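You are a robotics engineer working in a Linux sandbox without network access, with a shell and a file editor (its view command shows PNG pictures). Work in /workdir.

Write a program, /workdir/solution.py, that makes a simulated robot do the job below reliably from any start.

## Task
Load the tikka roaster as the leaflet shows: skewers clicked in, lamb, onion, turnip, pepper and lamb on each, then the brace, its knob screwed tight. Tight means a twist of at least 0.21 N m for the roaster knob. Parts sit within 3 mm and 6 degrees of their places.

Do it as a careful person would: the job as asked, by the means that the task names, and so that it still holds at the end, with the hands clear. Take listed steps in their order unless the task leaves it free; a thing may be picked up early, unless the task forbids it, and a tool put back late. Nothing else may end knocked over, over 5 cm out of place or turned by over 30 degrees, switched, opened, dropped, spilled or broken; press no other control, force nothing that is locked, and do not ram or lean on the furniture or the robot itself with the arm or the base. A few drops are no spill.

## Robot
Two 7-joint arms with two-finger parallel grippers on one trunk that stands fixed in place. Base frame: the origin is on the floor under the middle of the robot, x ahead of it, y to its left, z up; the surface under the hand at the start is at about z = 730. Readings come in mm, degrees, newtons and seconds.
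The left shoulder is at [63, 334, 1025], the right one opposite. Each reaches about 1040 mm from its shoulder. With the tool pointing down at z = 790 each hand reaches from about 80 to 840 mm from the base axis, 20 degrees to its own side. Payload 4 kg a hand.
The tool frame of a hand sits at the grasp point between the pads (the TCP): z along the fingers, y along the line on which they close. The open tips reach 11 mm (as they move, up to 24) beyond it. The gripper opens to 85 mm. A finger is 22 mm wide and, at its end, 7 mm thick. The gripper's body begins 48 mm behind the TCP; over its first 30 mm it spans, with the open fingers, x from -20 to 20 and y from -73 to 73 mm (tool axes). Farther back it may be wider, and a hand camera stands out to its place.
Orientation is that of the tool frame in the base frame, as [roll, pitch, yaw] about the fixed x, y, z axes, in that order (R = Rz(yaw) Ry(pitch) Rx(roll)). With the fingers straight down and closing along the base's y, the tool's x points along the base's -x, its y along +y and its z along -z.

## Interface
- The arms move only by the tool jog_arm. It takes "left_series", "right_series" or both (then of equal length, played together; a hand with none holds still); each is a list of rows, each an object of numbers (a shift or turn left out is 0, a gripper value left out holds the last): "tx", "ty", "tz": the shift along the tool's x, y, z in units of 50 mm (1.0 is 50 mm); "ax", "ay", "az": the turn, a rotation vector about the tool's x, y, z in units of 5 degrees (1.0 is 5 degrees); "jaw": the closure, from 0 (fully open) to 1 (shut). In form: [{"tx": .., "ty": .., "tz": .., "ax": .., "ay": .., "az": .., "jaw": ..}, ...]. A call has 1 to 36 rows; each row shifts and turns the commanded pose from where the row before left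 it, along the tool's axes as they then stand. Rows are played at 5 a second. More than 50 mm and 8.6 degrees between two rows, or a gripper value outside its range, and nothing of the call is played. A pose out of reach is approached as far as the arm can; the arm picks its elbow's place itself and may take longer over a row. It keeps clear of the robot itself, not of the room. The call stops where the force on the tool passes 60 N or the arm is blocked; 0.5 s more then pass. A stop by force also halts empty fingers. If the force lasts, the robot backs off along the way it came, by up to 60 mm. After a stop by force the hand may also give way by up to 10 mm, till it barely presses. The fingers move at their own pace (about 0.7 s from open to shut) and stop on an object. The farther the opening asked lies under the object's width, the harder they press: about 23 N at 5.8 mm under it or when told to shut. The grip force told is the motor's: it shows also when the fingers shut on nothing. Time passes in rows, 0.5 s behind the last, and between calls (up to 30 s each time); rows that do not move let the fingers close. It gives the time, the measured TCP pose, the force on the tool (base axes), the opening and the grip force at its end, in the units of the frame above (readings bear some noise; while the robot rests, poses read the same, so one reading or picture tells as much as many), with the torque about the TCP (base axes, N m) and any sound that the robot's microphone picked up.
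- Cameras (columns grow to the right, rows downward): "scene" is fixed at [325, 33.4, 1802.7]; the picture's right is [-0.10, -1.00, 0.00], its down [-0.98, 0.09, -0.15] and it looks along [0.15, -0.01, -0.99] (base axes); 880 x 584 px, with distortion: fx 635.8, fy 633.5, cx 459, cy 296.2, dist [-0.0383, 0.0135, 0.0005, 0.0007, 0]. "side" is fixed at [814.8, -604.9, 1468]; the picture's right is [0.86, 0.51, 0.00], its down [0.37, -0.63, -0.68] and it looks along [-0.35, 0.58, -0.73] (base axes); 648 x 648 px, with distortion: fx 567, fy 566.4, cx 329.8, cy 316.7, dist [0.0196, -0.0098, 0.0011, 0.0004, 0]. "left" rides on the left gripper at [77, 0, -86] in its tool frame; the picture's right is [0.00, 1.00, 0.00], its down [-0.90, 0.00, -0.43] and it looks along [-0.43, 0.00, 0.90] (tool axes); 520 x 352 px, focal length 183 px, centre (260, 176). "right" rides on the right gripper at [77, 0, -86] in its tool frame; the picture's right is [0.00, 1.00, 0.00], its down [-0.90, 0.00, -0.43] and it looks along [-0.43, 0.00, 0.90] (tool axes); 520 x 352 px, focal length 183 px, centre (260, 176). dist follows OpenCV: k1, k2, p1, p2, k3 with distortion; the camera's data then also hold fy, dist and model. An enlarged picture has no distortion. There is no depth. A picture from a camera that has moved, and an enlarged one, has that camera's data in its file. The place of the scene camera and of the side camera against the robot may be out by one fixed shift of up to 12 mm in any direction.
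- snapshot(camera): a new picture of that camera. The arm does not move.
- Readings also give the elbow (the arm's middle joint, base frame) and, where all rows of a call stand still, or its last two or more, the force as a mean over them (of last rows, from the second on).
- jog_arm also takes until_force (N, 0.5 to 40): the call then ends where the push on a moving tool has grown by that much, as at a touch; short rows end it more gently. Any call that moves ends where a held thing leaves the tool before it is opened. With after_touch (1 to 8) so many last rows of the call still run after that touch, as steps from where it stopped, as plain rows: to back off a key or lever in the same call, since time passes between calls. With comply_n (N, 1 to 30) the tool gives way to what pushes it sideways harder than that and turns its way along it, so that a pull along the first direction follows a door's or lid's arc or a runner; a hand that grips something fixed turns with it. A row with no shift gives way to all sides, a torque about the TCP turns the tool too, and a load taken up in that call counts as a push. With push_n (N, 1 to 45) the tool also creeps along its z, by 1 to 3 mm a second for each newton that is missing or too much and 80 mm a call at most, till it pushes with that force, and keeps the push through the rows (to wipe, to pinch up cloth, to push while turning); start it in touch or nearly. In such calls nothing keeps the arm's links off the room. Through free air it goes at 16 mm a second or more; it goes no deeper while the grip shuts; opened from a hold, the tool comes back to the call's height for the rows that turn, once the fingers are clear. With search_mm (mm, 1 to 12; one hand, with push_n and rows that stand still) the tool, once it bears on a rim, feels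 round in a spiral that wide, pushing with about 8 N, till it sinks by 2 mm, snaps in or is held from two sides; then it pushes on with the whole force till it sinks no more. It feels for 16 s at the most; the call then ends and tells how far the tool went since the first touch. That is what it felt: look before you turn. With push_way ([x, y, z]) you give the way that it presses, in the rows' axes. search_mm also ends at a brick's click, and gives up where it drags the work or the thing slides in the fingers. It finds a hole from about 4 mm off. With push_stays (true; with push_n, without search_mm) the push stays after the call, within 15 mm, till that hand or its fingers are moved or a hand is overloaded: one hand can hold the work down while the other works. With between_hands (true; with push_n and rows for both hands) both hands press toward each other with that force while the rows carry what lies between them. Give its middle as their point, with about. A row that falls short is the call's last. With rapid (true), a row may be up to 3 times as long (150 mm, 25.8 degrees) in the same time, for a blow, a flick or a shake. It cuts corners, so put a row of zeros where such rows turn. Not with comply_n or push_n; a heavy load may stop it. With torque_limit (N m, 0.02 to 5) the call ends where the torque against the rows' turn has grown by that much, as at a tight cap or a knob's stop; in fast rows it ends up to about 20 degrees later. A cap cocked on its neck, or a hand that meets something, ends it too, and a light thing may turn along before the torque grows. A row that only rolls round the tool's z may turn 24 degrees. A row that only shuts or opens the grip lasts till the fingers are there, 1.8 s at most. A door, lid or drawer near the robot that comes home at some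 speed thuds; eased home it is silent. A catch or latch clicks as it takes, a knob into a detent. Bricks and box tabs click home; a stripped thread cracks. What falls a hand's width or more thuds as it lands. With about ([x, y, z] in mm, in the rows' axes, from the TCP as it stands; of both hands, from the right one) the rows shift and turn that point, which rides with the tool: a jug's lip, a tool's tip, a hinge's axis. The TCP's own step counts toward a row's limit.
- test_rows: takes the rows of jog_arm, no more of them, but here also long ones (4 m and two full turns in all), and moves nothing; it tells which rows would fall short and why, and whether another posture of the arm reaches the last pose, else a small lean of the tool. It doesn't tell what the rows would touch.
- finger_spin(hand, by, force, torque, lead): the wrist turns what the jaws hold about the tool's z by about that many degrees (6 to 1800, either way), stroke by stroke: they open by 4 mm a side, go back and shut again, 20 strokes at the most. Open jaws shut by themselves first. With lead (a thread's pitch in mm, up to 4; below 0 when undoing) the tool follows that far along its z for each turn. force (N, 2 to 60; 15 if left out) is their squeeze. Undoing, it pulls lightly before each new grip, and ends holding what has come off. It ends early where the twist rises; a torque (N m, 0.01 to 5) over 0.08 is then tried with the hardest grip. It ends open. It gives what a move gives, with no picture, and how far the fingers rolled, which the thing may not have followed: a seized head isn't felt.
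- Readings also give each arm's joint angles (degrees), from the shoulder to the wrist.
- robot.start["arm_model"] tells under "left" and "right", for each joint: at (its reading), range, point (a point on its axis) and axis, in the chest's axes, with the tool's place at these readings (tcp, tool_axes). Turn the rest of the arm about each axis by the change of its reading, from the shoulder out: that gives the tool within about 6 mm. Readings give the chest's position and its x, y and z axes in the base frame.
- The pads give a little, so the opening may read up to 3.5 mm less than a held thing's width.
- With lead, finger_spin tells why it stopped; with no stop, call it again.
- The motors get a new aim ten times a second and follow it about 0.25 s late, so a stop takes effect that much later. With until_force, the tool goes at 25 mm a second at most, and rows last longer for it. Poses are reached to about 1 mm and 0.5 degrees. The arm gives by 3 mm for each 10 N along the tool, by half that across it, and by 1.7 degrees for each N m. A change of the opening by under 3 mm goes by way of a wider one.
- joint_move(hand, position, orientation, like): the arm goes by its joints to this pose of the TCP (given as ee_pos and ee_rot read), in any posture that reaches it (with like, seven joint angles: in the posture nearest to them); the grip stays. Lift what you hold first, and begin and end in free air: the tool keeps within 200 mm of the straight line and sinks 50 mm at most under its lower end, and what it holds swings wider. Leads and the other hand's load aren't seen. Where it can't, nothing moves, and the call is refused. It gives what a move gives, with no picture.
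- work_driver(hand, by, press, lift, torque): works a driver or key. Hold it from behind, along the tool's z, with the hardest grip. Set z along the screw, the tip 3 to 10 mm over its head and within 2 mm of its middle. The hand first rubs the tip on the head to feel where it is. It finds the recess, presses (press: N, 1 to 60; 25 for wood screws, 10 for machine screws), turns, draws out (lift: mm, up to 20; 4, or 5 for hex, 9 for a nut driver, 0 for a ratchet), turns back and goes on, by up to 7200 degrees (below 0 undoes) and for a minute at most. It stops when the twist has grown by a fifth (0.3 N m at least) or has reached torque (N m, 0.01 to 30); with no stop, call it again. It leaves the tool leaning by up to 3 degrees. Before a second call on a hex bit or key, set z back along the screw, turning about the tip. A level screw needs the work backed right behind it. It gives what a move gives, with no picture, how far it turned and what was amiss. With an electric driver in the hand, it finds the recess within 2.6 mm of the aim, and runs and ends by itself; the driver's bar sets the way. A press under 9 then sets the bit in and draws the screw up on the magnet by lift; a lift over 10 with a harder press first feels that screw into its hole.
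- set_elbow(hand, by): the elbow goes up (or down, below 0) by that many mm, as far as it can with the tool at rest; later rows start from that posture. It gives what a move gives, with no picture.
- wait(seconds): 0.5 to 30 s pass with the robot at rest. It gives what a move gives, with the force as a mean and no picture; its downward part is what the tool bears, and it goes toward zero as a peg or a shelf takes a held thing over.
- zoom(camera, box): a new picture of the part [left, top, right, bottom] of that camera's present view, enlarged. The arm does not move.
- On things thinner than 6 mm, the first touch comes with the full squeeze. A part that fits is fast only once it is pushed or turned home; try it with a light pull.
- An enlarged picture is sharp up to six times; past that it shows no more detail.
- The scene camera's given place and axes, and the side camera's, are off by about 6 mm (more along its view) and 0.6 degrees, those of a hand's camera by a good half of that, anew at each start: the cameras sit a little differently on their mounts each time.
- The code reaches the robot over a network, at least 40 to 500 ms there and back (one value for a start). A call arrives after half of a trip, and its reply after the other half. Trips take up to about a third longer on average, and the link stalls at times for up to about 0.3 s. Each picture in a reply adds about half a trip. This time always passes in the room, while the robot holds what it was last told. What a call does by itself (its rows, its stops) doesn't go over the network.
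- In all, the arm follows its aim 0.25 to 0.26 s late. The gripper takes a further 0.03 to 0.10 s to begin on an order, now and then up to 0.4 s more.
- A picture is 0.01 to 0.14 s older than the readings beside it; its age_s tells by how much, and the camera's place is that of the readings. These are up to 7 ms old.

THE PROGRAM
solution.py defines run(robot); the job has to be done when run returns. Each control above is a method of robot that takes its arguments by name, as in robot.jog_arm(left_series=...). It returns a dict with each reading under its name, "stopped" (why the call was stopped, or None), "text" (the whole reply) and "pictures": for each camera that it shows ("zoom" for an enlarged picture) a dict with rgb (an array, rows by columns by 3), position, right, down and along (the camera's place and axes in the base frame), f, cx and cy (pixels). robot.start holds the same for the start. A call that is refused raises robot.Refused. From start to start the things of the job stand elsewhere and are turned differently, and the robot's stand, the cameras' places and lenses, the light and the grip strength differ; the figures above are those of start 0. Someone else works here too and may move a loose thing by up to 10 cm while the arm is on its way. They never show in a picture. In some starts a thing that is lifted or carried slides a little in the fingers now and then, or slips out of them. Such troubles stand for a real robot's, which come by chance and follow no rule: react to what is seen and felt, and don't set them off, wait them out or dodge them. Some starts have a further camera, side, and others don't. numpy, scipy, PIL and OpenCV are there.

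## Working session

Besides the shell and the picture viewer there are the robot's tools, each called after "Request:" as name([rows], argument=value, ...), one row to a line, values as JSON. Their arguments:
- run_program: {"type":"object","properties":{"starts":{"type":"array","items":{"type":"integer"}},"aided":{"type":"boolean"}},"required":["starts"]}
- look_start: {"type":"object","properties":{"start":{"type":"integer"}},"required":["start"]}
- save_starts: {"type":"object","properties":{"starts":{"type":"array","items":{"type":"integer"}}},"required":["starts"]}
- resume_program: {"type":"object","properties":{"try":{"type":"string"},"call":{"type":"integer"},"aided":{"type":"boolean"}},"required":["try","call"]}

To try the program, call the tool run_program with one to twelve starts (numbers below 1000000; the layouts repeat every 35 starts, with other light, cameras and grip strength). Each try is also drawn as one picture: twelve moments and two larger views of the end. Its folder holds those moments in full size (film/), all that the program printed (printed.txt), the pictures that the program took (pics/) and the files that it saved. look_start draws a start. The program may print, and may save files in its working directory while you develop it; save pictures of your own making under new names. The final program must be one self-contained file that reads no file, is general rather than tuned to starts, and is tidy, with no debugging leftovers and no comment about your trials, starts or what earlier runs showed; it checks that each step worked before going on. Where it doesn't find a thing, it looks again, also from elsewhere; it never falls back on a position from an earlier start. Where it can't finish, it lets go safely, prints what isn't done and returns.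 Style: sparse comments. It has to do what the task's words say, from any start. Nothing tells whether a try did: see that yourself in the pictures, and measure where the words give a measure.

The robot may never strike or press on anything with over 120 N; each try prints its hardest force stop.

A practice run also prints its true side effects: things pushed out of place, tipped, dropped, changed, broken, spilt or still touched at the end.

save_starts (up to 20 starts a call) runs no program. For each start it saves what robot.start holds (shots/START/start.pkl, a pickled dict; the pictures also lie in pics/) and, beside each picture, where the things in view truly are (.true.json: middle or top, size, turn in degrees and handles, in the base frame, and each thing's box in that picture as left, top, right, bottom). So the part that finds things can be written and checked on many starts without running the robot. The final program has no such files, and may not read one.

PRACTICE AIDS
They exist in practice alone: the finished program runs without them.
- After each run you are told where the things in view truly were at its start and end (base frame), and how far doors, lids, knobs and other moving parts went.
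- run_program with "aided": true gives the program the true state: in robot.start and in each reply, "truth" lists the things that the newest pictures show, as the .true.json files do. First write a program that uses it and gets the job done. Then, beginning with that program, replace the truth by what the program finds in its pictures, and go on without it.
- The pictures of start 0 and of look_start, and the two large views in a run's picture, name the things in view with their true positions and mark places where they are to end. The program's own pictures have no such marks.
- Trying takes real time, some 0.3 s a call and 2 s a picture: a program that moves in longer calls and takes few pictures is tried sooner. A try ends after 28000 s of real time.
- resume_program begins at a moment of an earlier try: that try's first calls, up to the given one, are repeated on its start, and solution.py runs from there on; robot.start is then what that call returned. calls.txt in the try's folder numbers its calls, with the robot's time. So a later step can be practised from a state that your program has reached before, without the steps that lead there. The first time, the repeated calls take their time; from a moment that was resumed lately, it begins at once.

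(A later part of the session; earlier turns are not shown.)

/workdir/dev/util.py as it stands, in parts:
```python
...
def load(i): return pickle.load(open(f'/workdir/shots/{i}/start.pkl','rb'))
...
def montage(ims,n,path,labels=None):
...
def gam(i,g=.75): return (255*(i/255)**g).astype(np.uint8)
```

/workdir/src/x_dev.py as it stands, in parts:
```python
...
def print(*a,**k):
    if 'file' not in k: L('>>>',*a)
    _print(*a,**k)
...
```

```bash
cd /workdir; ls runs | tail -8; cut -c1-200 runs/016_start3/log.txt | head -150
```

```text
014_start82
014_start85
015_start13
015_start16
015_start3
015_start7
016_start3
016_start7
   0.0    0 SURVEY
   9.7    2   swing r [ 370. -130. 1010.] h0 t0 dq 159 off 4 dt 9.7
  13.4    7   swing r [ 570. -130. 1010.] h0 t25 dq 32 off 1 dt 3.7
  19.1   12   swing r [ 350. -380. 1010.] h0 t0 dq 75 off 6 dt 5.7
  27.4   14   swing l [ 370.  270. 1010.] h0 t0 dq 131 off 5 dt 8.3
  31.5   19   swing l [ 570.  270. 1010.] h0 t25 dq 41 off 3 dt 4.1
  31.5   22   roaster q 0.55 [553.7  75.4] d [-4.3 -2.6] 0.0 pic 20
  38.2   24   swing l [462.8  91.7 965. ] h-87 t5 dq 52 off 1 dt 6.7
  43.2   27   swing l [497.8 220.8 965. ] h-42 t35 dq 65 off 3 dt 5.0
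  47.1   30   swing l [491.5 132.  965. ] h-42 t22 dq 42 off 3 dt 3.9
  53.6   33   swing l [506.8 154.9 965. ] h18 t5 dq 94 off 1 dt 6.5
  53.6   34 calibrate True [0.71, 0.8] [557.1  73.5 730. ] 56.9 [-0.3  2.6 -0.1] [-0.  -0.1  0.4]
  59.8   36   swing l [ 350.  320. 1010.] h0 t0 dq 80 off 7 dt 6.2
  66.5   38   swing r [505.7  -3.3 965. ] h-21 t5 dq 104 off 0 dt 6.7
  71.0   41   swing r [401.4  80.6 965. ] h24 t35 dq 55 off 1 dt 4.5
  75.1   44   swing r [480.3  39.2 965. ] h24 t22 dq 44 off 2 dt 4.1
  80.4   47   swing r [465.4  62.3 965. ] h84 t5 dq 71 off 1 dt 5.3
  80.4   48 calibrate True [0.79, 0.83] [557.1  74.  730. ] 57.0 [-1.6 -2.2  1.7] [0.3 0.2 0.1]
  80.4   48 stock ske[ 729 -100]0.0 ske[ 726 -150]0.0 ske[ 723 -200]0.0 lam[578 360]0.1 lam[674 430]0.1 lam[402 182]0.2 lam[338 350]0.2 lam[408 244]0.2 lam[648 310]0.1 bra[754 312]0.0 kno[696  44]0.0
  80.4   48 CHOOSE skewer [ 728.6 -100.1  761.7] doubt 0.00 lean 0 left 8
  80.4   48   picking skewer cost 0.61 r [ 726.6 -101.9  881.2] h42 t20 open 20 held [-38.3  -0.  113.2]  0.3s
 103.0   53   locate skewer True [ 726.6 -102.9  761.8] d [-2.  -2.8  0.1] lean 2 [0.91]  pic 53
 103.0   53   picking skewer cost 0.59 r [ 720.1 -105.1  881.1] h46 t22 open 20 held [-38.3   0.  113.2]  0.3s
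 106.6   56   locate skewer True [ 726.5 -102.9  761.8] d [-0.1 -0.   0.1] lean 2 [0.89]  pic 56
 106.6   56   picking skewer cost 0.62 r [ 719.4 -104.7  881.1] h46 t22 open 20 held [-38.3  -0.  113.2]  0.3s
 111.6   58   at grip off [ 0.7  0.3 -0.8]
 112.8   59   grasp skewer w 4.8 F 42.4 force [-0.3 -0.8  0.1]
 117.5   62   follow skewer True d [ 1.2 -0.4  0.5] turn [ 0.2 -0.6  0. ] [0.74]  pic 62
 117.5   63   roaster q 0.89 [556.5  73.9] d [-0.6 -0.1] 0.0 pic 63
 121.1   65   follow skewer True d [0.1 0.  0.1] turn [-0.  -0.1  0. ] [0.81]  pic 65
 121.1   66   roaster q 0.82 [557.1  73.7] d [ 0.6 -0.1] -0.0 pic 66
 129.4   70    jog_arm heard: snap | None [586.2 119.1 882.8] F [2.  0.1 5.4]
 129.4   70   enter skewer True r [586.5 118.9 881.3] h57 t19 slot 0 want 0 got 1.5 side [ 0.  -0.6] [-0.3  0.2] F [2.  0.1 5.4] sq 42
 134.8   74   roaster q 0.81 [556.6  73.5] d [-0.5 -0.3] -0.0 pic 74
 134.8   74   shows skewer 0 True [0.89]
 134.8   74 CHOOSE skewer [ 726.  -150.   761.7] doubt 0.00 lean 0 left 7
 134.8   74   picking skewer cost 0.54 r [ 724.5 -152.3  881.2] h57 t20 open 20 held [-38.3  -0.  113.2]  0.3s
 138.2   76   swing r [ 626.6 -156.1 1084.5] h57 t20 dq 26 off 0 dt 3.4
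 139.8   80   locate skewer True [ 726.2 -152.7  761.7] d [ 0.2 -2.7  0. ] lean 0 [0.76]  pic 80
 139.8   80   picking skewer cost 0.59 r [ 724.2 -155.3  881.2] h60 t20 open 20 held [-38.3  -0.  113.2]  0.2s
 143.4   83   locate skewer True [ 726.3 -152.7  761.8] d [ 0.1 -0.1  0. ] lean 0 [0.82]  pic 83
 143.4   83   picking skewer cost 0.61 r [ 724.3 -155.4  881.3] h60 t20 open 20 held [-38.3   0.  113.2]  0.3s
 148.2   85   at grip off [-2.5  2.1 -2.6]
 149.4   86   grasp skewer w 4.8 F 41.7 force [ 0.8 -0.7  0.8]
 154.3   89   follow skewer True d [0.8 0.2 0.4] turn [-0.1 -0.4 -0. ] [0.68]  pic 89
 154.3   90   roaster q 0.84 [555.8  73.8] d [-0.9  0.3] 0.1 pic 90
 157.6   92   follow skewer True d [-1.5 -0.  -0.7] turn [ 0.   0.8 -0. ] [0.73]  pic 92
 157.6   93   roaster q 0.89 [557.1  73.6] d [ 1.3 -0.2] -0.1 pic 93
 163.8   95    jog_arm heard: snap | None [582.4  21.9 880.4] F [-2.5 -3.2  6.6]
 163.8   95   enter skewer True r [582.4  21.4 880.4] h87 t21 slot 2 want 0 got 0.0 side [-0.2  0.2] [-0.   0.5] F [-2.5 -3.2  6.6] sq 42
 168.9   99   roaster q 0.77 [557.3  73.8] d [0.2 0.3] 0.0 pic 99
 168.9   99   shows skewer 2 True [0.84]
 168.9   99 CHOOSE skewer [ 723.4 -199.9  761.7] doubt 0.00 lean 0 left 6
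 168.9   99   picking skewer cost 0.47 r [ 721.3 -201.8  881.2] h42 t20 open 20 held [-38.3   0.  113.2]  0.4s
 172.3  101   swing r [ 625.8 -180.1 1084.5] h42 t20 dq 26 off 0 dt 3.4
 173.9  105   locate skewer True [ 722.1 -202.5  761.7] d [-1.3 -2.6  0. ] lean 4 [0.8]  pic 105
 173.9  105   picking skewer cost 0.37 r [ 712.3 -202.7  880.9] h46 t22 open 20 held [-38.3   0.  113.2]  0.3s
 177.7  108   locate skewer True [ 722.1 -202.6  761.7] d [ 0.  -0.1  0. ] lean 3 [0.92]  pic 108
 177.7  108   picking skewer cost 0.50 r [ 714.  -204.9  881. ] h46 t22 open 20 held [-38.3   0.  113.2]  0.3s
 182.6  110   at grip off [ 0.  -2.5 -2.6]
 183.8  111   grasp skewer w 4.6 F 41.7 force [-0.7  1.   0.8]
 189.4  114   swing r [ 511.7    2.4 1082.9] h57 t20 dq 27 off 3 dt 2.8
 189.4  115   follow skewer True d [ 1.1 -0.   0.4] turn [ 0.  -0.6  0. ] [0.61]  pic 115
 189.4  116   roaster q 0.86 [556.7  73.9] d [-0.6  0.1] 0.1 pic 116
 192.7  118   follow skewer True d [-0.3  0.1 -0.2] turn [-0.   0.2  0. ] [0.7]  pic 118
 192.7  119   roaster q 0.81 [557.2  73.8] d [ 0.5 -0.1] -0.2 pic 119
 199.0  121    jog_arm heard: snap | None [499.   72.8 880.5] F [ 0.1 -0.2  4.8]
 199.0  121   enter skewer True r [498.9  73.  880.5] h57 t19 slot 1 want 0 got -0.0 side [0.1 0.3] [ 0.1 -0.2] F [ 0.1 -0.2  4.8] sq 42
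 204.1  125   roaster q 0.81 [557.1  73.9] d [-0.1  0. ] 0.1 pic 125
 204.1  125   shows skewer 1 True [0.84]
 204.1  125 CHOOSE lamb [578. 360. 752.] doubt 0.12 lean 0 left 5
 204.1  125   picking lamb cost 1.61 l [575.4 358.  765.2] h38 t40 open 49 held [-6.  -0.  12.2]  1.0s
 211.6  127   swing r [ 350. -380. 1010.] h0 t0 dq 102 off 6 dt 7.5
 219.8  129   swing l [624.8 295.1 976.2] h38 t40 dq 130 off 1 dt 8.2
 221.4  133   locate lamb True [580.2 357.4 752. ] d [ 2.2 -2.6  0. ] lean 0 ['m0.56 l11'] err [0.2 0.4 0. ] tilt 0 pic 133
 221.4  133   picking lamb cost 1.08 l [579.3 356.7 766. ] h38 t30 open 49 held [-6.  -0.  12.7]  1.0s
 226.2  136   locate lamb True [579.8 356.9 752. ] d [-0.4 -0.4  0. ] lean 0 ['m0.55 l9'] err [-0.2 -0.1  0. ] tilt 0 pic 136
 226.2  136   picking lamb cost 1.19 l [578.9 356.2 766. ] h40 t30 open 49 held [-6.   0.  12.7]  0.4s
 231.2  138   at grip off [-0.3 -0.6 -3.2]
 236.1  142   grasp lamb w 32.2 F 11.4 force [ 0.2 -0.5  4.1]
 242.8  145   swing l [465.   -9.7 975.5] h42 t30 dq 44 off 4 dt 3.9
 242.8  146   follow lamb True d [-0.3  0.3  2.2] turn [0. 0. 0.] [] err [ 0.1 -0.3 -2.1] tilt 0 pic 146
 242.8  147   roaster q 0.84 [557.5  73.6] d [ 0.4 -0.3] -0.2 pic 147
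 245.3  149   follow lamb True d [-0.6  0.1  0.7] turn [0. 0. 0.] [] err [-0.2 -0.2 -3. ] tilt 0 pic 149
 245.3  150   roaster q 0.86 [557.   73.7] d [-0.5  0.1] 0.0 pic 150
 256.4  154   enter lamb True l [580.4  22.5 791. ] h42 t30 slot 2 want 0 got 0.6 side [-0.6 -0.4] [0.3 0.3] F [-0.4  0.3 -0.2] sq 10
 262.8  158   roaster q 0.82 [557.2  73.7] d [ 0.2 -0. ] -0.2 pic 158
 262.8  158   shows lamb 2 True []
 262.8  158 CHOOSE lamb [674. 430. 743.] doubt 0.13 lean 0 left 4
 262.8  158   picking lamb cost 1.00 l [673.4 426.8 756.2] h80 t40 open 49 held [-6.   0.  12.2]  0.5s
 267.6  160   swing l [570.3 298.  976.2] h80 t40 dq 25 off 2 dt 4.8
 269.2  164   locate lamb True [675.2 434.1 743. ] d [1.2 4.1 0. ] lean 0 ['m0.45 l5'] err [0.2 0.1 0. ] tilt 0 pic 164
 269.2  164   picking lamb cost 0.85 l [674.5 430.9 756.2] h78 t40 open 49 held [-6.   0.  12.2]  0.4s
 273.5  167   locate lamb True [675.  433.9 743. ] d [-0.2 -0.2  0. ] lean 0 ['m0.46 l6'] err [ 0.  -0.1  0. ] tilt 0 pic 167
 273.5  167   picking lamb cost 0.91 l [674.4 430.7 756.2] h78 t40 open 49 held [-6.   0.  12.2]  0.2s
 278.3  169   at grip off [-0.7 -1.  -2.1]
 281.4  171    jog_arm | stopped in row 1 (left hand): the held thing left the tool [673.8 430.2 755. ] F [ 1.3 -0.4  0.8]
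 285.4  174   grasp lamb w 31.3 F 1.2 force [-0.8  0.4 -0.7]
 286.4  175 >>> Trying again: the fingers missed the lamb.
 289.6  176 CHOOSE lamb [648. 310. 743.] doubt 0.14 lean 0 left 4
 289.6  176   picking lamb cost 1.64 l [644.8 309.4 756.2] h10 t40 open 49 held [-6.   0.  12.2]  1.1s
 295.2  178   swing l [659.2 230.7 976.2] h10 t40 dq 55 off 1 dt 5.6
 297.6  183   locate lamb True [645.1 309.9 743. ] d [-2.9 -0.1  0. ] lean 0 ['m0.52 l7'] err [-0.9 -0.1  0. ] tilt 0 pic 183
 297.6  183   picking lamb cost 1.37 l [641.9 309.3 756.2] h11 t40 open 49 held [-6.  -0.  12.2]  1.2s
 302.9  186   locate lamb True [645.1 309.7 743. ] d [ 0.  -0.3  0. ] lean 0 ['m0.54 l8'] err [-0.9 -0.3  0. ] tilt 0 pic 186
 302.9  186   picking lamb cost 1.60 l [641.9 309.  756.2] h11 t40 open 49 held [-6.   0.  12.2]  0.5s
 307.1  187   at grip off [-1.3  0.9  0.5]
 312.8  192   grasp lamb w 31.6 F 9.2 force [ 0.3  1.4 -0.8]
 320.7  195   swing l [405.2  -2.2 976.9] h26 t40 dq 57 off 1 dt 4.8
 320.7  196   follow lamb True d [-0.9  0.5  3.2] turn [0. 0. 0.] [] err [ 0.8  0.5 -2.7] tilt 0 pic 196
 320.7  197   roaster q 0.80 [557.1  73.7] d [-0.2  0. ] 0.2 pic 197
 323.1  199   follow lamb True d [-0.5  0.1  0.7] turn [0. 0. 0.] [] err [ 1.1  0.  -3.3] tilt 0 pic 199
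 323.1  200   roaster q 0.81 [557.2  73.6] d [ 0.1 -0.1] -0.1 pic 200
 332.4  203   enter lamb True l [495.6  74.5 793.4] h27 t40 slot 1 want 16 got 15.5 side [0.3 0. ] [ 0.  -0.1] F [ 0.8 -0.5 -0.7] sq 9
 338.3  207   roaster q 0.79 [557.1  73.3] d [-0.  -0.3] 0.1 pic 207
 338.3  207   shows lamb 1 True []
 338.3  207 CHOOSE lamb [675.  433.9 743. ] doubt 0.13 lean 0 left 3
 338.3  207   picking lamb cost 4.30 l [674.4 430.7 756.2] h78 t40 open 49 held [-6.   0.  12.2]  0.5s
 342.1  209   swing l [567.2 305.3 976.2] h78 t40 dq 30 off 1 dt 3.8
 343.5  213   locate lamb True [674.8 434.8 743. ] d [-0.2  0.9  0. ] lean 0 ['m0.88 l7'] err [0.8 0.8 0. ] tilt 0 pic 213
 343.5  213   picking lamb cost 4.06 l [674.1 431.6 756.2] h78 t40 open 49 held [-6.   0.  12.2]  0.6s
 348.1  216   locate lamb True [674.6 434.6 743. ] d [-0.2 -0.1  0. ] lean 0 ['m0.84 l7'] err [0.6 0.6 0. ] tilt 0 pic 216
 348.1  216   picking lamb cost 4.28 l [674.  431.4 756.2] h80 t40 open 49 held [-6.  -0.  12.2]  0.3s
 353.1  218   at grip off [2.2 1.1 1.1]
 358.5  223   grasp lamb w 29.9 F 10.4 force [ 0.3 -0.1  0.3]
 361.3  224   route [0.0, 0.0]
 370.7  226   swing l [ 560.8  258.3 1027.2] h-12 t15 dq 142 off 3 dt 9.4
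 377.4  228   swing l [480.1 225.3 977.5] h-63 t40 dq 103 off 4 dt 6.7
 377.4  229   follow lamb True d [-1.1  0.2 -0.1] turn [0. 0. 0.] [] err [ 0.1  0.7 -0.5] tilt 2 pic 229
 377.4  230   roaster q 0.80 [557.3  73.5] d [0.1 0.3] -0.2 pic 230
 379.8  232   follow lamb True d [-0.2  0.2  0.4] turn [0. 0. 0.] [] err [-0.4  0.1 -0.8] tilt 2 pic 232
 379.8  233   roaster q 0.86 [557.  74.] d [-0.3  0.4] 0.3 pic 233
 386.9  237    jog_arm | stopped in row 15 (left hand): touch [587.3 123.2 892.7] F [ 0.7 -2.2  0.2]
 386.9  237   enter lamb True l [587.4 122.  791.1] h-63 t40 slot 0 want 16 got 101.6 side [-0.   0.2] [-0.1  1.2] F [ 0.7 -2.2  0.2] sq 10
 391.5  241   roaster q 0.78 [557.1  73.6] d [ 0.1 -0.4] 0.5 pic 241
 391.5  241   shows lamb 0 True []
 391.5  241 CHOOSE brace [754.  312.  752.4] doubt 0.00 lean 0 left 2
 391.5  241   picking brace cost 0.96 l [721.4 314.3 758.2] h-4 t12 open 26 held [30.7  0.  12.5]  0.0s
 399.2  243   swing l [680. 237. 975.] h-4 t12 dq 115 off 2 dt 7.7
 400.8  247   locate brace True [755.  311.8 751.8] d [ 1.  -0.2 -0.6] lean 0 [0.71]  pic 247
 400.8  247   picking brace cost 1.74 l [724.2 314.9 771.3] h-6 t0 open 26 held [31.   0.  19.5]  0.1s
 404.6  249   swing l [724.1 314.8 973.6] h-6 t0 dq 39 off 1 dt 3.8
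 406.5  251   locate brace True [754.9 311.8 752.3] d [-0.1  0.   0.5] lean 0 [0.7]  pic 251
 406.5  251   picking brace cost 1.40 l [724.1 314.9 771.8] h-6 t0 open 26 held [31.  -0.  19.6]  0.0s
 411.6  253   at grip off [-0.5  0.6 -0.1]
 412.6  254   grasp brace w 12.2 F 45.0 force [0.1 0.  4.1]
 415.2  255    jog_arm heard: thud | stopped in row 9 (left hand): the held thing left the tool [720.4 314.9 973.8] F [ 0.9 -0.1 -0.1]
 415.2  255 >>> Trying again: the brace left the fingers.
 416.4  258 SURVEY
 424.0  260   swing l [ 350.  320. 1010.] h0 t0 dq 99 off 7 dt 7.6
```

```bash
cd /workdir; cut -c1-200 runs/016_start3/log.txt | sed -n 150,200p; echo; cut -c1-200 runs/016_start7/log.txt | grep -v "swing\|picking\|roaster q" | sed -n 30,140p
```

```text
 424.0  260   swing l [ 350.  320. 1010.] h0 t0 dq 99 off 7 dt 7.6
 427.2  262   swing r [ 420. -210. 1010.] h0 t0 dq 33 off 4 dt 3.2
 432.0  268   swing r [ 620. -210. 1010.] h0 t25 dq 29 off 2 dt 3.8
 437.0  273   swing r [ 350. -380. 1010.] h0 t0 dq 58 off 6 dt 5.0
 440.2  275   swing l [ 420.  190. 1010.] h0 t0 dq 36 off 3 dt 3.2
 445.3  281   swing l [ 620.  190. 1010.] h0 t25 dq 30 off 1 dt 3.7
 445.3  284 stock bra[930 362]0.0 kno[694  44]0.0
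 445.3  284 CHOOSE brace [930.  362.  752.4] doubt 0.00 lean 0 left 2
 445.3  284   picking brace cost 2.24 l [896.5 354.9 757.7] h12 t24 open 26 held [29.1 -0.  18.8]  0.0s
 456.2  286   swing l [839.1 260.9 975.7] h12 t24 dq 57 off 1 dt 10.9
 457.9  290   locate brace False [939.  367.  751.9] d [ 9.   5.  -0.5] lean 0 [0.31]  pic 290
 457.9  292 >>> Trying again: the brace isn't where it was seen.
 457.9  292 CHOOSE brace [944. 370. 734.] doubt 0.30 lean 0 left 2
 457.9  292   picking brace cost 30.47 l [913.7 363.6 755. ] h12 t0 open 26 held [31. -0. 21.]  0.0s
 457.9  292 REFUSED joint_move it found no way there; nothing moved {'position': array([930., 285., 975.]), 'like': array([  3.,  73.,   0.,   0.,   0., 107., -15.])} [  1.1  50.8  -0.3  45.5   6.3  6
 464.6  294   swing l [ 430.  240. 1090.] h0 t0 dq 77 off 4 dt 6.7
 464.6  294 REFUSED joint_move it found no way there; nothing moved {'position': array([930., 285., 975.]), 'like': array([  3.,  73.,   0.,   0.,   0., 107., -15.])} [ 68.9  17.4  74.9  89.7 -16.9  8
 464.6  294 >>> Trying again: the left arm found no way.
 464.6  294 CHOOSE brace [944. 370. 734.] doubt 0.30 lean 0 left 2
 464.6  294   picking brace cost 30.57 l [913.7 363.6 755. ] h12 t0 open 26 held [31. -0. 21.]  0.0s
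 464.6  294 REFUSED joint_move it found no way there; nothing moved {'position': array([930., 285., 975.]), 'like': array([  3.,  73.,   0.,   0.,   0., 107., -15.])} [ 68.9  17.4  74.9  89.7 -16.9  8
 466.6  296   swing l [ 430.  240. 1090.] h0 t0 dq 4 off 4 dt 2.0
 466.6  296 REFUSED joint_move it found no way there; nothing moved {'position': array([930., 285., 975.]), 'like': array([  3.,  73.,   0.,   0.,   0., 107., -15.])} [ 68.9  17.4  74.9  89.7 -16.9  8
 466.6  296 >>> Trying again: the left arm found no way.
 466.6  296 CHOOSE brace [944. 370. 734.] doubt 0.30 lean 0 left 2
 466.6  296   picking brace cost 30.57 l [913.7 363.6 755. ] h12 t0 open 26 held [31. -0. 21.]  0.0s
 466.6  296 REFUSED joint_move it found no way there; nothing moved {'position': array([930., 285., 975.]), 'like': array([  3.,  73.,   0.,   0.,   0., 107., -15.])} [ 68.9  17.4  74.9  89.7 -16.9  8
 468.5  298   swing l [ 430.  240. 1090.] h0 t0 dq 4 off 4 dt 1.9
 468.5  298 REFUSED joint_move it found no way there; nothing moved {'position': array([930., 285., 975.]), 'like': array([  3.,  73.,   0.,   0.,   0., 107., -15.])} [ 68.9  17.4  74.9  89.7 -16.9  8
 468.5  298 >>> Trying again: the left arm found no way.
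 468.5  298 CHOOSE brace [944. 370. 734.] doubt 0.30 lean 0 left 2
 468.5  298   picking brace cost 30.57 l [913.7 363.6 755. ] h12 t0 open 26 held [31. -0. 21.]  0.0s
 468.5  298 REFUSED joint_move it found no way there; nothing moved {'position': array([930., 285., 975.]), 'like': array([  3.,  73.,   0.,   0.,   0., 107., -15.])} [ 68.9  17.4  74.9  89.7 -16.9  8
 470.4  300   swing l [ 430.  240. 1090.] h0 t0 dq 4 off 4 dt 1.9
 470.4  300 REFUSED joint_move it found no way there; nothing moved {'position': array([930., 285., 975.]), 'like': array([  3.,  73.,   0.,   0.,   0., 107., -15.])} [ 68.9  17.4  74.9  89.7 -16.9  8
 470.4  300 >>> Trying again: the left arm found no way.
 470.4  300 CHOOSE brace [944. 370. 734.] doubt 0.30 lean 0 left 2
 470.4  300   picking brace cost 30.57 l [913.7 363.6 755. ] h12 t0 open 26 held [31. -0. 21.]  0.0s
 470.4  300 REFUSED joint_move it found no way there; nothing moved {'position': array([930., 285., 975.]), 'like': array([  3.,  73.,   0.,   0.,   0., 107., -15.])} [ 68.9  17.4  74.9  89.7 -16.9  8
 472.3  302   swing l [ 430.  240. 1090.] h0 t0 dq 4 off 4 dt 1.9
 472.3  302 REFUSED joint_move it found no way there; nothing moved {'position': array([930., 285., 975.]), 'like': array([  3.,  73.,   0.,   0.,   0., 107., -15.])} [ 68.9  17.4  74.9  89.7 -16.9  8
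 472.3  302 >>> Trying again: the left arm found no way.
 472.3  302 CHOOSE brace [944. 370. 734.] doubt 0.30 lean 0 left 2
 472.3  302   picking brace cost 30.57 l [913.7 363.6 755. ] h12 t0 open 26 held [31. -0. 21.]  0.0s
 472.3  302 REFUSED joint_move it found no way there; nothing moved {'position': array([930., 285., 975.]), 'like': array([  3.,  73.,   0.,   0.,   0., 107., -15.])} [ 68.9  17.4  74.9  89.7 -16.9  8
 474.2  304   swing l [ 430.  240. 1090.] h0 t0 dq 4 off 4 dt 1.9
 474.2  304 REFUSED joint_move it found no way there; nothing moved {'position': array([930., 285., 975.]), 'like': array([  3.,  73.,   0.,   0.,   0., 107., -15.])} [ 68.9  17.4  74.9  89.7 -16.9  8
 474.2  304 >>> Trying again: the left arm found no way.
 474.2  304 CHOOSE brace [944. 370. 734.] doubt 0.30 lean 0 left 2
 474.2  304   picking brace cost 30.57 l [913.7 363.6 755. ] h12 t0 open 26 held [31. -0. 21.]  0.0s
 474.2  304 REFUSED joint_move it found no way there; nothing moved {'position': array([930., 285., 975.]), 'like': array([  3.,  73.,   0.,   0.,   0., 107., -15.])} [ 68.9  17.4  74.9  89.7 -16.9  8

 209.1  116   follow skewer True d [2.4 0.3 0.9] turn [-0.1 -1.3 -0. ] [0.36]  pic 116
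 212.8  119   follow skewer True d [-1.8 -0.7 -0.6] turn [ 0.3  0.9 -0. ] [0.7]  pic 119
 220.7  123    jog_arm heard: snap | None [511.2  77.4 881.6] F [0.1 0.7 6.1]
 220.7  123   enter skewer True r [511.1  77.6 881.7] h45 t20 slot 1 want 0 got -0.1 side [ 0.4 -0.4] [ 0.1 -0.2] F [0.1 0.7 6.1] sq 25
 226.1  127   shows skewer 1 True [0.9]
 226.1  127 CHOOSE lamb [738. 124. 744.] doubt 0.30 lean 25 left 5
 243.1  135   locate lamb True [738.2 124.2 743. ] d [ 0.2  0.2 -1. ] lean 0 ['m0.80 l11'] err [ 1.2 -0.8  0. ] tilt 0 pic 135
 243.1  135   route [0.0, 0.0]
 260.4  141   locate lamb True [737.6 123.9 743. ] d [-0.6 -0.3  0. ] lean 0 ['m0.64 l4'] err [ 0.6 -1.1  0. ] tilt 0 pic 141
 265.5  142   at grip off [ 1.2 -0.9 -0.8]
 271.5  147   grasp lamb w 31.4 F 10.2 force [ 0.5 -0.1  0.5]
 278.4  151   follow lamb True d [0.2 0.4 0.3] turn [0. 0. 0.] [] err [ 0.2 -0.1 -0.3] tilt 1 pic 151
 280.8  154   follow lamb True d [-1.   0.2  2. ] turn [0. 0. 0.] [] err [ 0.2 -0.2 -2.8] tilt 1 pic 154
 292.6  159   enter lamb True l [513.4  80.1 791.5] h15 t30 slot 1 want 0 got -1.0 side [ 0.4 -0.4] [-0.3 -1.2] F [-0.9  0.9  0.7] sq 10
 298.8  163   shows lamb 1 True []
 298.8  163 CHOOSE lamb [654. 438. 743.] doubt 0.11 lean 0 left 4
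 305.6  169   locate lamb True [655.1 439.6 743. ] d [1.1 1.6 0. ] lean 0 ['m0.63 l8'] err [1.1 0.6 0. ] tilt 0 pic 169
 311.6  172   locate lamb True [655.2 439.7 743. ] d [0.  0.1 0. ] lean 0 ['m0.53 l9'] err [1.2 0.7 0. ] tilt 0 pic 172
 317.4  174   at grip off [-0.4  1.2  1.3]
 320.9  176    jog_arm | stopped in row 1 (left hand): the held thing left the tool [656.2 438.  757.8] F [ 0.  -0.2 -0.2]
 325.1  179   grasp lamb w 32.6 F 12.7 force [ 0.1 -0.9  0.6]
 327.9  180   route [0.0, 0.0]
 333.5  182 REFUSED joint_move it found no way there; nothing moved {'position': array([486., 226., 978.]), 'like': array([ 14.,  17.,  32., 119., 118., -56., -63.])} [  50.7   27.4    0.8  117.2   79
 350.5  187   follow lamb True d [-3.2  0.3  4.9] turn [0. 0. 0.] [] err [-0.4 -0.2 -5.5] tilt 0 pic 187
 353.4  190   follow lamb True d [-0.9  0.4  1.3] turn [0. 0. 0.] [] err [-0.9 -1.2 -7.5] tilt 0 pic 190
 359.8  194    jog_arm | stopped in row 13 (left hand): touch [595.5 131.9 910.3] F [ 1.3 -2.2 -1.1]
 359.8  194   enter lamb True l [596.6 131.2 798. ] h-60 t40 slot 0 want 16 got 112.3 side [-0.6 -0.1] [-1.1  0.7] F [ 1.3 -2.2 -1.1] sq 13
 360.9  195    jog_arm heard: thud | None [595.5 133.  910.4] F [ 0.6  0.6 -0.4]
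 364.4  198   shows lamb 0 True []
 364.4  198 CHOOSE lamb [384. 260. 743.] doubt 0.30 lean 0 left 3
 373.0  200   route [0.0, 0.0]
 385.8  208   locate lamb True [384.4 259.5 743. ] d [ 0.4 -0.5  0. ] lean 0 ['m0.70 l6'] err [-0.6  0.5  0. ] tilt 0 pic 208
 390.4  211   locate lamb True [384.5 259.5 743. ] d [ 0.1 -0.   0. ] lean 0 ['m0.76 l5'] err [-0.5  0.5  0. ] tilt 0 pic 211
 396.1  213   at grip off [ 0.5  0.5 -1.4]
 401.2  218   grasp lamb w 31.7 F 10.3 force [ 0.5 -0.9  0.2]
 407.5  222   follow lamb True d [-2.1  1.   3.1] turn [0. 0. 0.] [] err [ 0.4  0.8 -3.8] tilt 1 pic 222
 410.2  225   follow lamb True d [-0.2 -0.3  0.3] turn [0. 0. 0.] [] err [ 0.5  0.7 -4.3] tilt 1 pic 225
 417.3  228    jog_arm | stopped in row 22 (right hand): touch [597.4  28.4 859.3] F [ 1.3  0.2 -0.8]
 417.3  228   enter lamb True r [597.8  28.2 791.8] h105 t40 slot 2 want 16 got 67.5 side [-0.2 -0.1] [-0.4  0.2] F [ 1.3  0.2 -0.8] sq 10
 422.7  232   shows lamb 2 True []
 422.7  232 CHOOSE brace [778.  314.  752.4] doubt 0.00 lean 0 left 2
 437.5  240   locate brace True [779.7 314.4 752.7] d [1.7 0.4 0.3] lean 0 [0.82]  pic 240
 441.3  243   locate brace True [779.6 314.4 752.8] d [-0.1 -0.   0.2] lean 0 [0.84]  pic 243
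 446.8  245   at grip off [ 1.9  1.9 -3.1]
 448.0  246   grasp brace w 12.1 F 27.7 force [-1.1 -1.   4.6]
 454.5  250   follow brace True d [0.4 0.3 0.2] turn [ 0.4  0.1 -0.2] [0.83]  pic 250
 456.8  253   follow brace True d [0.  0.1 0.1] turn [ 0.  -0.3  0.2] [0.88]  pic 253
 466.4  258    jog_arm | stopped in row 24 (left hand): touch [535.1  80.7 906. ] F [-0.8 -0.4  0.4]
 466.4  258   enter brace True l [534.9  80.3 905.3] h0 t12 slot 0 want 0 got 0.7 side [0.3 0.8] [0.2 0.4] F [-0.8 -0.4  0.4] sq 28
 470.6  262   shows brace 0 True [0.91]
 470.6  262 CHOOSE knob [724. 208. 740.] doubt 0.00 lean 0 left 1
 477.2  268   locate knob True [726.  208.9 740.1] d [2.  0.9 0.1] lean 0 [0.62]  pic 268
 481.4  271   locate knob True [726.  209.  740.4] d [0.  0.2 0.2] lean 0 [0.4]  pic 271
 486.7  273   at grip off [-0.6 -0.3  0.3]
 488.1  274   grasp knob w 0.0 F 22.7 force [-1.   0.   0.1]
 489.4  275 >>> Trying again: the fingers missed the knob.
 492.2  276 CHOOSE knob [726.  209.  740.4] doubt 0.00 lean 0 left 1
 501.7  283   locate knob False [734.  215.  740.4] d [8. 6. 0.] lean 0 [0.0]  pic 283
 501.7  285 CRASH Traceback (most recent call last):
  File "solution.py", line 1753, in run
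    try: _run(robot)
         ~~~~^^^^^^^
  File "solution.py", line 1648, in run
    job.carry_out()
    ~~~~~~~~~~~~~^^
  File "solution.py", line 1626, in carry_out
    plan = self.pick(self.choose(self.roaster.lacking()[0]))
  File "solution.py", line 1470, in pick
    self.locate(plan.arm, part, shots)
    ~~~~~~~~~~~^^^^^^^^^^^^^^^^^^^^^^^
  File "solution.py", line 1463, in locate
    self.look_again(arm, part)
    ~~~~~~~~~~~~~~~^^^^^^^^^^^
  File "solution.py", line 1422, in look_again
    self.scene.parts += [found] * (found.doubt < 1.5)
                        ~~~~~~~~^~~~~~~~~~~~~~~~~~~~~
TypeError: can't multiply sequence by non-int of type 'numpy.bool'

 501.7  285 END real 439
```

```bash
cd /workdir; ls runs/016_start3 runs/016_start3/film; cat dev/util.py; cat dev/off.py
```

```text
runs/016_start3:
calls.txt
dev.pkl
film
film.png
log.txt
pics
printed.txt
solution.py

runs/016_start3/film:
00_0s.png
01_32s.png
02_53s.png
03_80s.png
04_116s.png
05_145s.png
06_174s.png
07_224s.png
08_271s.png
09_338s.png
10_398s.png
11_483s.png
import numpy as np, cv2, pickle, json
from PIL import Image
def load(i): return pickle.load(open(f'/workdir/shots/{i}/start.pkl','rb'))
def truth(i): return json.load(open(f'/workdir/shots/{i}/pics/000_scene.true.json'))['things']
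def project(c,P):
    P=np.asarray(P,float); d=P-np.asarray(c['position'])
    z=d@np.asarray(c['along']); x=d@np.asarray(c['right'])/z; y=d@np.asarray(c['down'])/z
    if c.get('dist') is not None:
        k1,k2,p1,p2,k3=c['dist']; r=x*x+y*y; g=1+k1*r+k2*r*r+k3*r**3
        x,y=x*g+2*p1*x*y+p2*(r+2*x*x), y*g+p1*(r+2*y*y)+2*p2*x*y
    return np.stack([c['f']*x+c['cx'],c.get('fy',c['f'])*y+c['cy']],-1)
def ortho(c,z,x0,x1,y0,y1,s):
    xs=np.arange(x1,x0,-s); ys=np.arange(y1,y0,-s)
    X,Y=np.meshgrid(xs,ys,indexing='ij')
    uv=project(c,np.stack([X,Y,np.full_like(X,z)],-1)).astype(np.float32)-0.5
    return cv2.remap(c['rgb'],uv[...,0],uv[...,1],cv2.INTER_CUBIC)
def loadpic(p):
    p=p.replace('.png','').replace('.json','')
    c=json.load(open(p+'.json')); 
    for k in ('position','right','down','along'): c[k]=np.array(c[k])
    c['rgb']=np.array(Image.open(p+'.png').convert('RGB')); return c
def montage(ims,n,path,labels=None):
    h=max(i.shape[0] for i in ims); w=max(i.shape[1] for i in ims)
    M=np.zeros((h*((len(ims)+n-1)//n),w*n,3),np.uint8)
    for k,i in enumerate(ims):
        i=np.ascontiguousarray(i).copy()
        if i.ndim==2: i=np.dstack([i]*3)
        if labels is not None: cv2.putText(i,str(labels[k]),(3,14),0,0.5,(255,255,0),1)
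        M[k//n*h:k//n*h+i.shape[0],k%n*w:k%n*w+i.shape[1]]=i
    Image.fromarray(M).save(path,quality=90)
import glob,sys
sys.path.insert(0,'/workdir/src')
def data(d):
    S,L=pickle.load(open(d+'/data.pkl','rb'))
    for c in S: c['rgb']=cv2.imdecode(c['rgb'],1)
    return S,L
def gam(i,g=.75): return (255*(i/255)**g).astype(np.uint8)
import sys,os,glob,pickle,json,time,warnings
sys.path.insert(0,'/workdir/dev')
from util import montage,gam,data
import numpy as np
np.set_printoptions(suppress=True,precision=2,linewidth=170)
for f in sorted(glob.glob('/workdir/src/[a-w]_*.py')): exec(compile(open(f).read(),f,'exec'))
warnings.simplefilter('ignore')
RUNS=sorted(glob.glob('/workdir/runs/01[34]_*'))
def shots(d,cal=True):
    S,L=data(d); cams={h:Camera() for h in ('left','right')}; out=[]
    if cal and os.path.exists(d+'/mount.pkl'):
        for h,m in pickle.load(open(d+'/mount.pkl','rb')).items(): cams[h].mount=m; cams[h].calibrated=True
    for h in cams:
        G=grid(np.array([380,100,730.]),(110,330),8); cams[h].white=np.nanmedian(np.vstack([Shot(c,cams[h],c['T'],c['w']).colours(G).reshape(-1,3) for c in S if c['hand']==h and c['tag']=='survey']),0).astype(np.float32)
    for c in S:
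        if c['hand']=='scene': continue
        s=Shot(c,cams[c['hand']],c['T'],c['w']); s.tag=c['tag']; s.hand=c['hand']; s.thing=c.get('thing'); s.truth=c['truth']; out.append(s)
    return out,cams,[c['truth'] for c in S if c['hand']=='scene']
def draw(s,P=None,k=1,col=(255,0,0),im=None,mask=False):
    if im is None:
        im=gam(s.rgb).copy()
        if mask: im[np.isnan(s.log[...,0])]+=np.uint8([0,40,0])
        im=cv2.resize(im,None,fx=k,fy=k,interpolation=cv2.INTER_AREA if k<1 else cv2.INTER_CUBIC)
    if P is not None:
        for u in s.project(np.asarray(P)[...,:3].reshape(-1,3)):
            if np.isfinite(u).all() and abs(u).max()<5000: cv2.circle(im,tuple(np.int32((u*k-.5)*16)),12,col,-1,cv2.LINE_AA,4)
    return im
```

View /workdir/runs/016_start3/film.png

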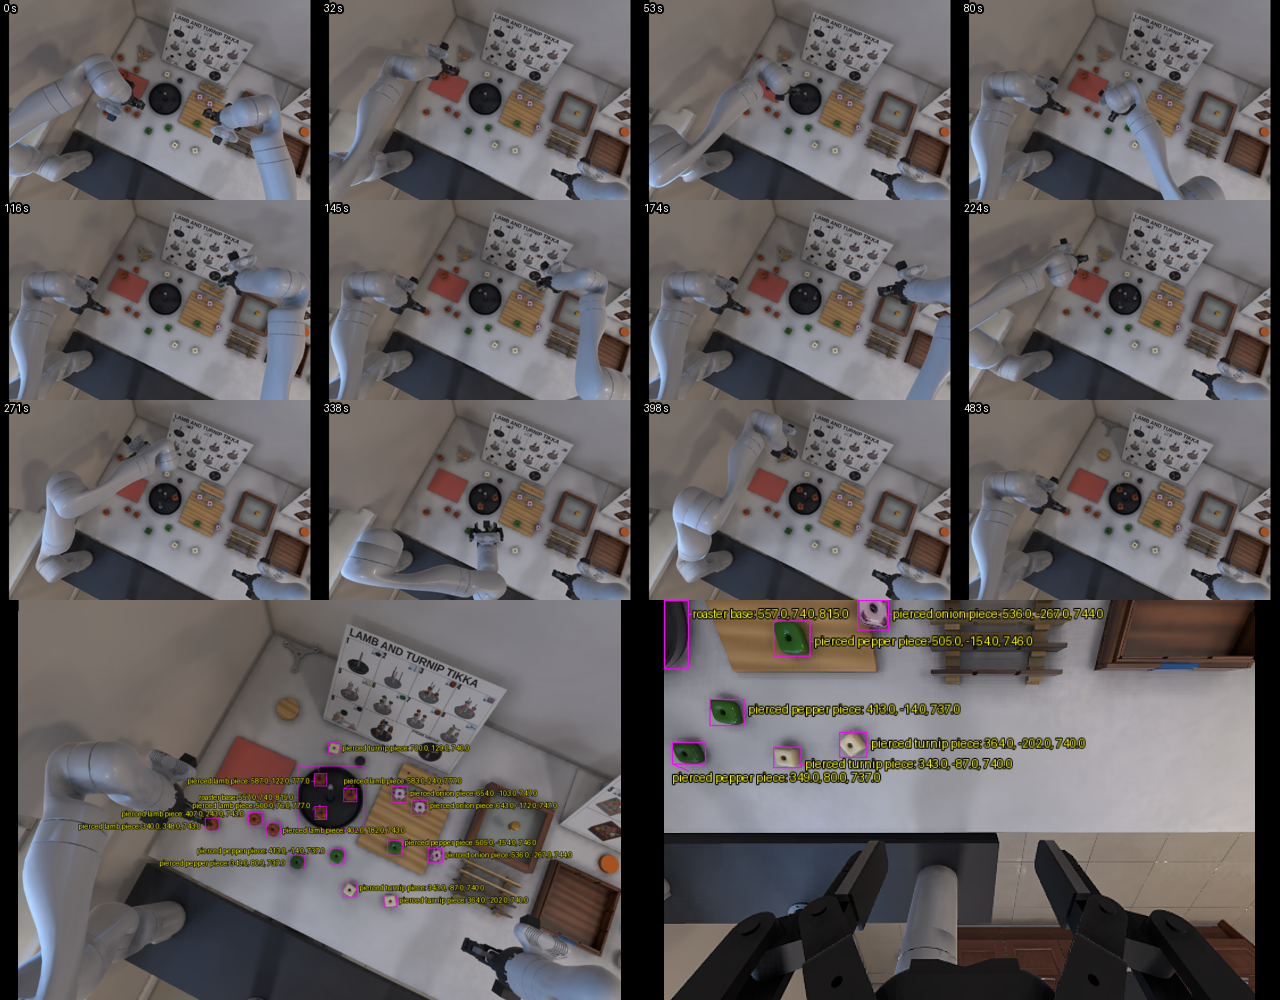

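```bash
cd /workdir; sed -n 250,260p runs/016_start3/calls.txt | cut -c1-400; python - <<'E'
import sys; sys.path.insert(0,'dev')
from util import *
ims=[np.array(Image.open(p).convert('RGB')) for p in ['runs/016_start3/pics/251_zoom.png','runs/016_start3/pics/257_zoom.png','runs/016_start7/pics/268_zoom.png','runs/016_start7/pics/271_zoom.png','runs/016_start7/pics/283_zoom.png','runs/016_start7/pics/285_zoom.png'] if glob.glob(p)]
print([i.shape for i in ims])
montage([cv2.resize(gam(i),(600,406)) for i in ims],2,'v/a.jpg')
E
ls runs/016_start7/pics | tail -12
```

```text
250 406.5 s jog_arm
251 406.6 s zoom
252 407.8 s jog_arm
253 411.6 s jog_arm
254 412.6 s jog_arm
255 415.2 s jog_arm
256 416.4 s jog_arm
257 416.6 s snapshot
258 416.7 s zoom
259 423.1 s joint_move
260 424.0 s jog_arm
[]
310_zoom.json
310_zoom.png
320_zoom.json
320_zoom.png
322_left.json
322_left.png
323_zoom.json
323_zoom.png
324_left.json
324_left.png
325_zoom.json
325_zoom.pngTraceback (most recent call last):
  File "<stdin>", line 5, in <module>
  File "/workdir/dev/util.py", line 23, in montage
    h=max(i.shape[0] for i in ims); w=max(i.shape[1] for i in ims)
ValueError: max() iterable argument is empty
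```

```bash
cd /workdir; ls runs/016_start3/pics | grep png | tr '\n' ' '; echo; ls runs/016_start7/pics | grep png | tr '\n' ' '; tail -22 runs/016_start7/calls.txt | tr '\n' ';'; cat runs/016_start7/pics/325_zoom.json | head -c 600
```

```text
000_left.png 000_right.png 000_scene.png 000_side.png 004_right.png 005_zoom.png 006_zoom.png 009_right.png 010_zoom.png 011_zoom.png 018_left.png 019_zoom.png 020_zoom.png 023_left.png 024_zoom.png 026_zoom.png 030_zoom.png 034_zoom.png 037_zoom.png 041_zoom.png 048_zoom.png 052_zoom.png 055_zoom.png 059_zoom.png 062_zoom.png 064_right.png 065_zoom.png 068_zoom.png 076_zoom.png 077_zoom.png 079_zoom.png 080_zoom.png 090_zoom.png 094_zoom.png 096_right.png 097_zoom.png 100_zoom.png 108_zoom.png 109_zoom.png 111_zoom.png 112_zoom.png 119_zoom.png 122_zoom.png 125_right.png 126_zoom.png 129_zoom.png 137_zoom.png 138_zoom.png 140_zoom.png 141_zoom.png 148_zoom.png 154_zoom.png 156_left.png 157_zoom.png 161_zoom.png 172_zoom.png 173_zoom.png 175_zoom.png 176_zoom.png 185_zoom.png 188_zoom.png 190_left.png 191_zoom.png 195_zoom.png 209_zoom.png 211_left.png 212_zoom.png 216_zoom.png 227_zoom.png 228_zoom.png 230_zoom.png 231_zoom.png 239_zoom.png 242_zoom.png 244_left.png 245_zoom.png 248_zoom.png 263_zoom.png 264_zoom.png 266_zoom.png 267_zoom.png 275_zoom.png 279_zoom.png 281_left.png 282_zoom.png 286_zoom.png 292_left.png 293_zoom.png 300_right.png 301_zoom.png 302_zoom.png 305_right.png 306_zoom.png 307_zoom.png 313_left.png 314_zoom.png 315_zoom.png 318_left.png 319_zoom.png 321_zoom.png 324_zoom.png 326_left.png 327_zoom.png 328_left.png 329_zoom.png 
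000_left.png 000_right.png 000_scene.png 000_side.png 004_right.png 005_zoom.png 006_zoom.png 010_right.png 011_zoom.png 012_zoom.png 019_left.png 020_zoom.png 021_zoom.png 025_left.png 026_zoom.png 027_zoom.png 031_zoom.png 035_zoom.png 038_zoom.png 043_zoom.png 050_zoom.png 054_zoom.png 057_zoom.png 061_zoom.png 065_zoom.png 067_right.png 068_zoom.png 072_zoom.png 078_zoom.png 079_zoom.png 081_zoom.png 082_zoom.png 092_zoom.png 095_zoom.png 098_right.png 099_zoom.png 102_zoom.png 109_zoom.png 110_zoom.png 113_zoom.png 114_zoom.png 123_zoom.png 125_zoom.png 127_right.png 128_zoom.png 132_zoom.png 140_zoom.png 141_zoom.png 143_zoom.png 144_zoom.png 152_zoom.png 158_zoom.png 160_left.png 161_zoom.png 168_zoom.png 179_zoom.png 180_zoom.png 183_zoom.png 184_zoom.png 193_zoom.png 196_zoom.png 198_left.png 199_zoom.png 202_zoom.png 221_zoom.png 222_zoom.png 224_zoom.png 225_zoom.png 232_zoom.png 240_zoom.png 242_right.png 243_zoom.png 246_zoom.png 258_zoom.png 259_zoom.png 261_zoom.png 262_zoom.png 269_zoom.png 274_zoom.png 276_left.png 277_zoom.png 281_zoom.png 288_zoom.png 289_zoom.png 291_zoom.png 292_zoom.png 301_zoom.png 304_zoom.png 306_left.png 307_zoom.png 310_zoom.png 320_zoom.png 322_left.png 323_zoom.png 324_left.png 325_zoom.png 264 475.2 s jog_arm;265 475.5 s zoom;266 477.2 s jog_arm;267 477.4 s snapshot;268 477.7 s zoom;269 479.4 s jog_arm;270 481.4 s jog_arm;271 481.7 s zoom;272 483.2 s jog_arm;273 486.7 s jog_arm;274 488.1 s jog_arm;275 489.4 s jog_arm;276 492.2 s jog_arm;277 497.6 s joint_move;278 498.5 s jog_arm;279 499.8 s jog_arm;280 500.1 s zoom;281 501.7 s jog_arm;282 501.9 s snapshot;283 502.2 s zoom;284 502.6 s snapshot;285 502.9 s zoom;{"position": [766.3, 138.9, 1061.7], "right": [-0.8663, -0.4997, -0.0021], "down": [-0.4521, 0.7822, 0.4286], "along":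 [-0.2125, 0.3722, -0.9035], "f": 331.9, "cx": 257.3, "cy": 239.4, "age_s": 0.017}
```

```bash
cd /workdir; python - <<'E'
import sys; sys.path.insert(0,'dev')
from util import *
ims=[np.array(Image.open(p).convert('RGB')) for p in ['runs/016_start3/pics/286_zoom.png','runs/016_start3/pics/293_zoom.png','runs/016_start7/pics/307_zoom.png','runs/016_start7/pics/310_zoom.png','runs/016_start7/pics/322_left.png','runs/016_start7/pics/325_zoom.png'] if glob.glob(p)]
print([i.shape for i in ims])
montage([cv2.resize(gam(i),(600,406)) for i in ims],2,'v/a.jpg')
E
```

```text
[(352, 520, 3), (352, 520, 3), (352, 520, 3), (352, 520, 3), (352, 520, 3), (352, 520, 3)]
```

View /workdir/v/a.jpg

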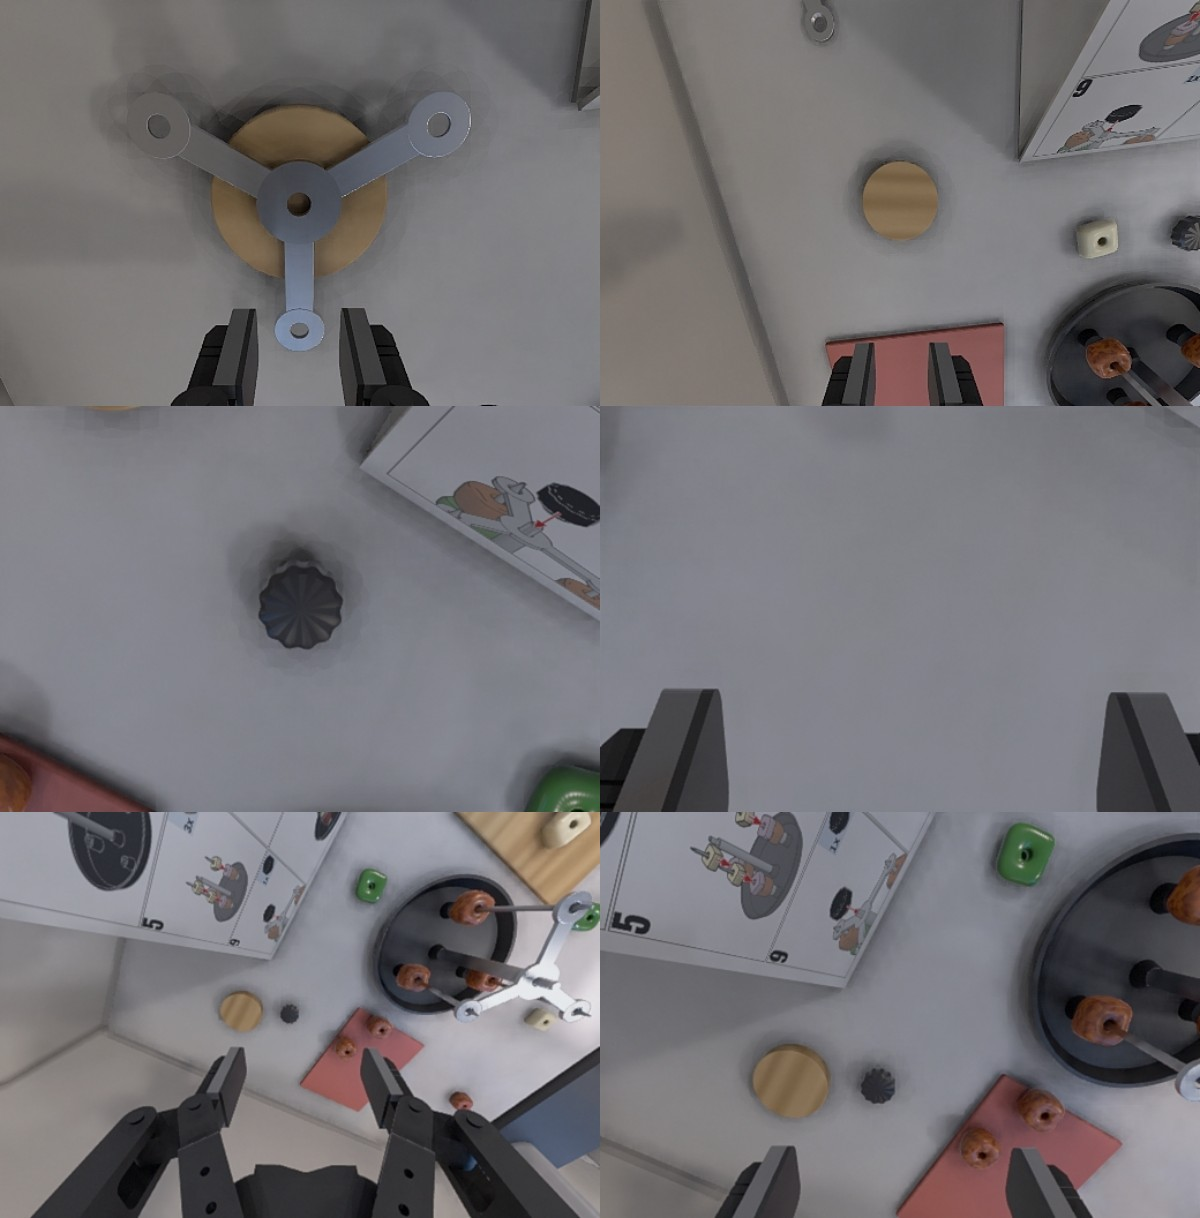

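```bash
cd /workdir; grep -v '^$' runs/016_start3/printed.txt | tail -8 | cut -c1-300; ls -la runs/016_start*/dev.pkl; diff <(tail -20 runs/016_start3/solution.py) <(tail -19 src/x_dev.py) | head; python - <<'E'
import pickle
for r in (3,7):
    try:
        SH,EV,CALLS=pickle.load(open(f'/workdir/runs/016_start{r}/dev.pkl','rb')); print(len(SH),len(EV),len(CALLS))
    except Exception as e: print(r,e)
E
```

```text
  File "<frozen runpy>", line 203, in _run_module_as_main
  File "<frozen runpy>", line 88, in _run_code
  File "solution.py", line 1760, in run
    pickle.dump((SH,EV,CALLS),open('dev.pkl','wb'))
    ~~~~~~~~~~~^^^^^^^^^^^^^^^^^^^^^^^^^^^^^^^^^^^^
_pickle.PicklingError: Can't pickle <class '<run_path>.Lamb'>: import of module '<run_path>' failed
-rw-r--r-- 1 agent agent 262191 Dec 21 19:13 runs/016_start3/dev.pkl
-rw-r--r-- 1 agent agent 262223 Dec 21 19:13 runs/016_start7/dev.pkl
20d19
< LAYERS[:]=[Lamb]
3 Ran out of input
7 Ran out of input
```

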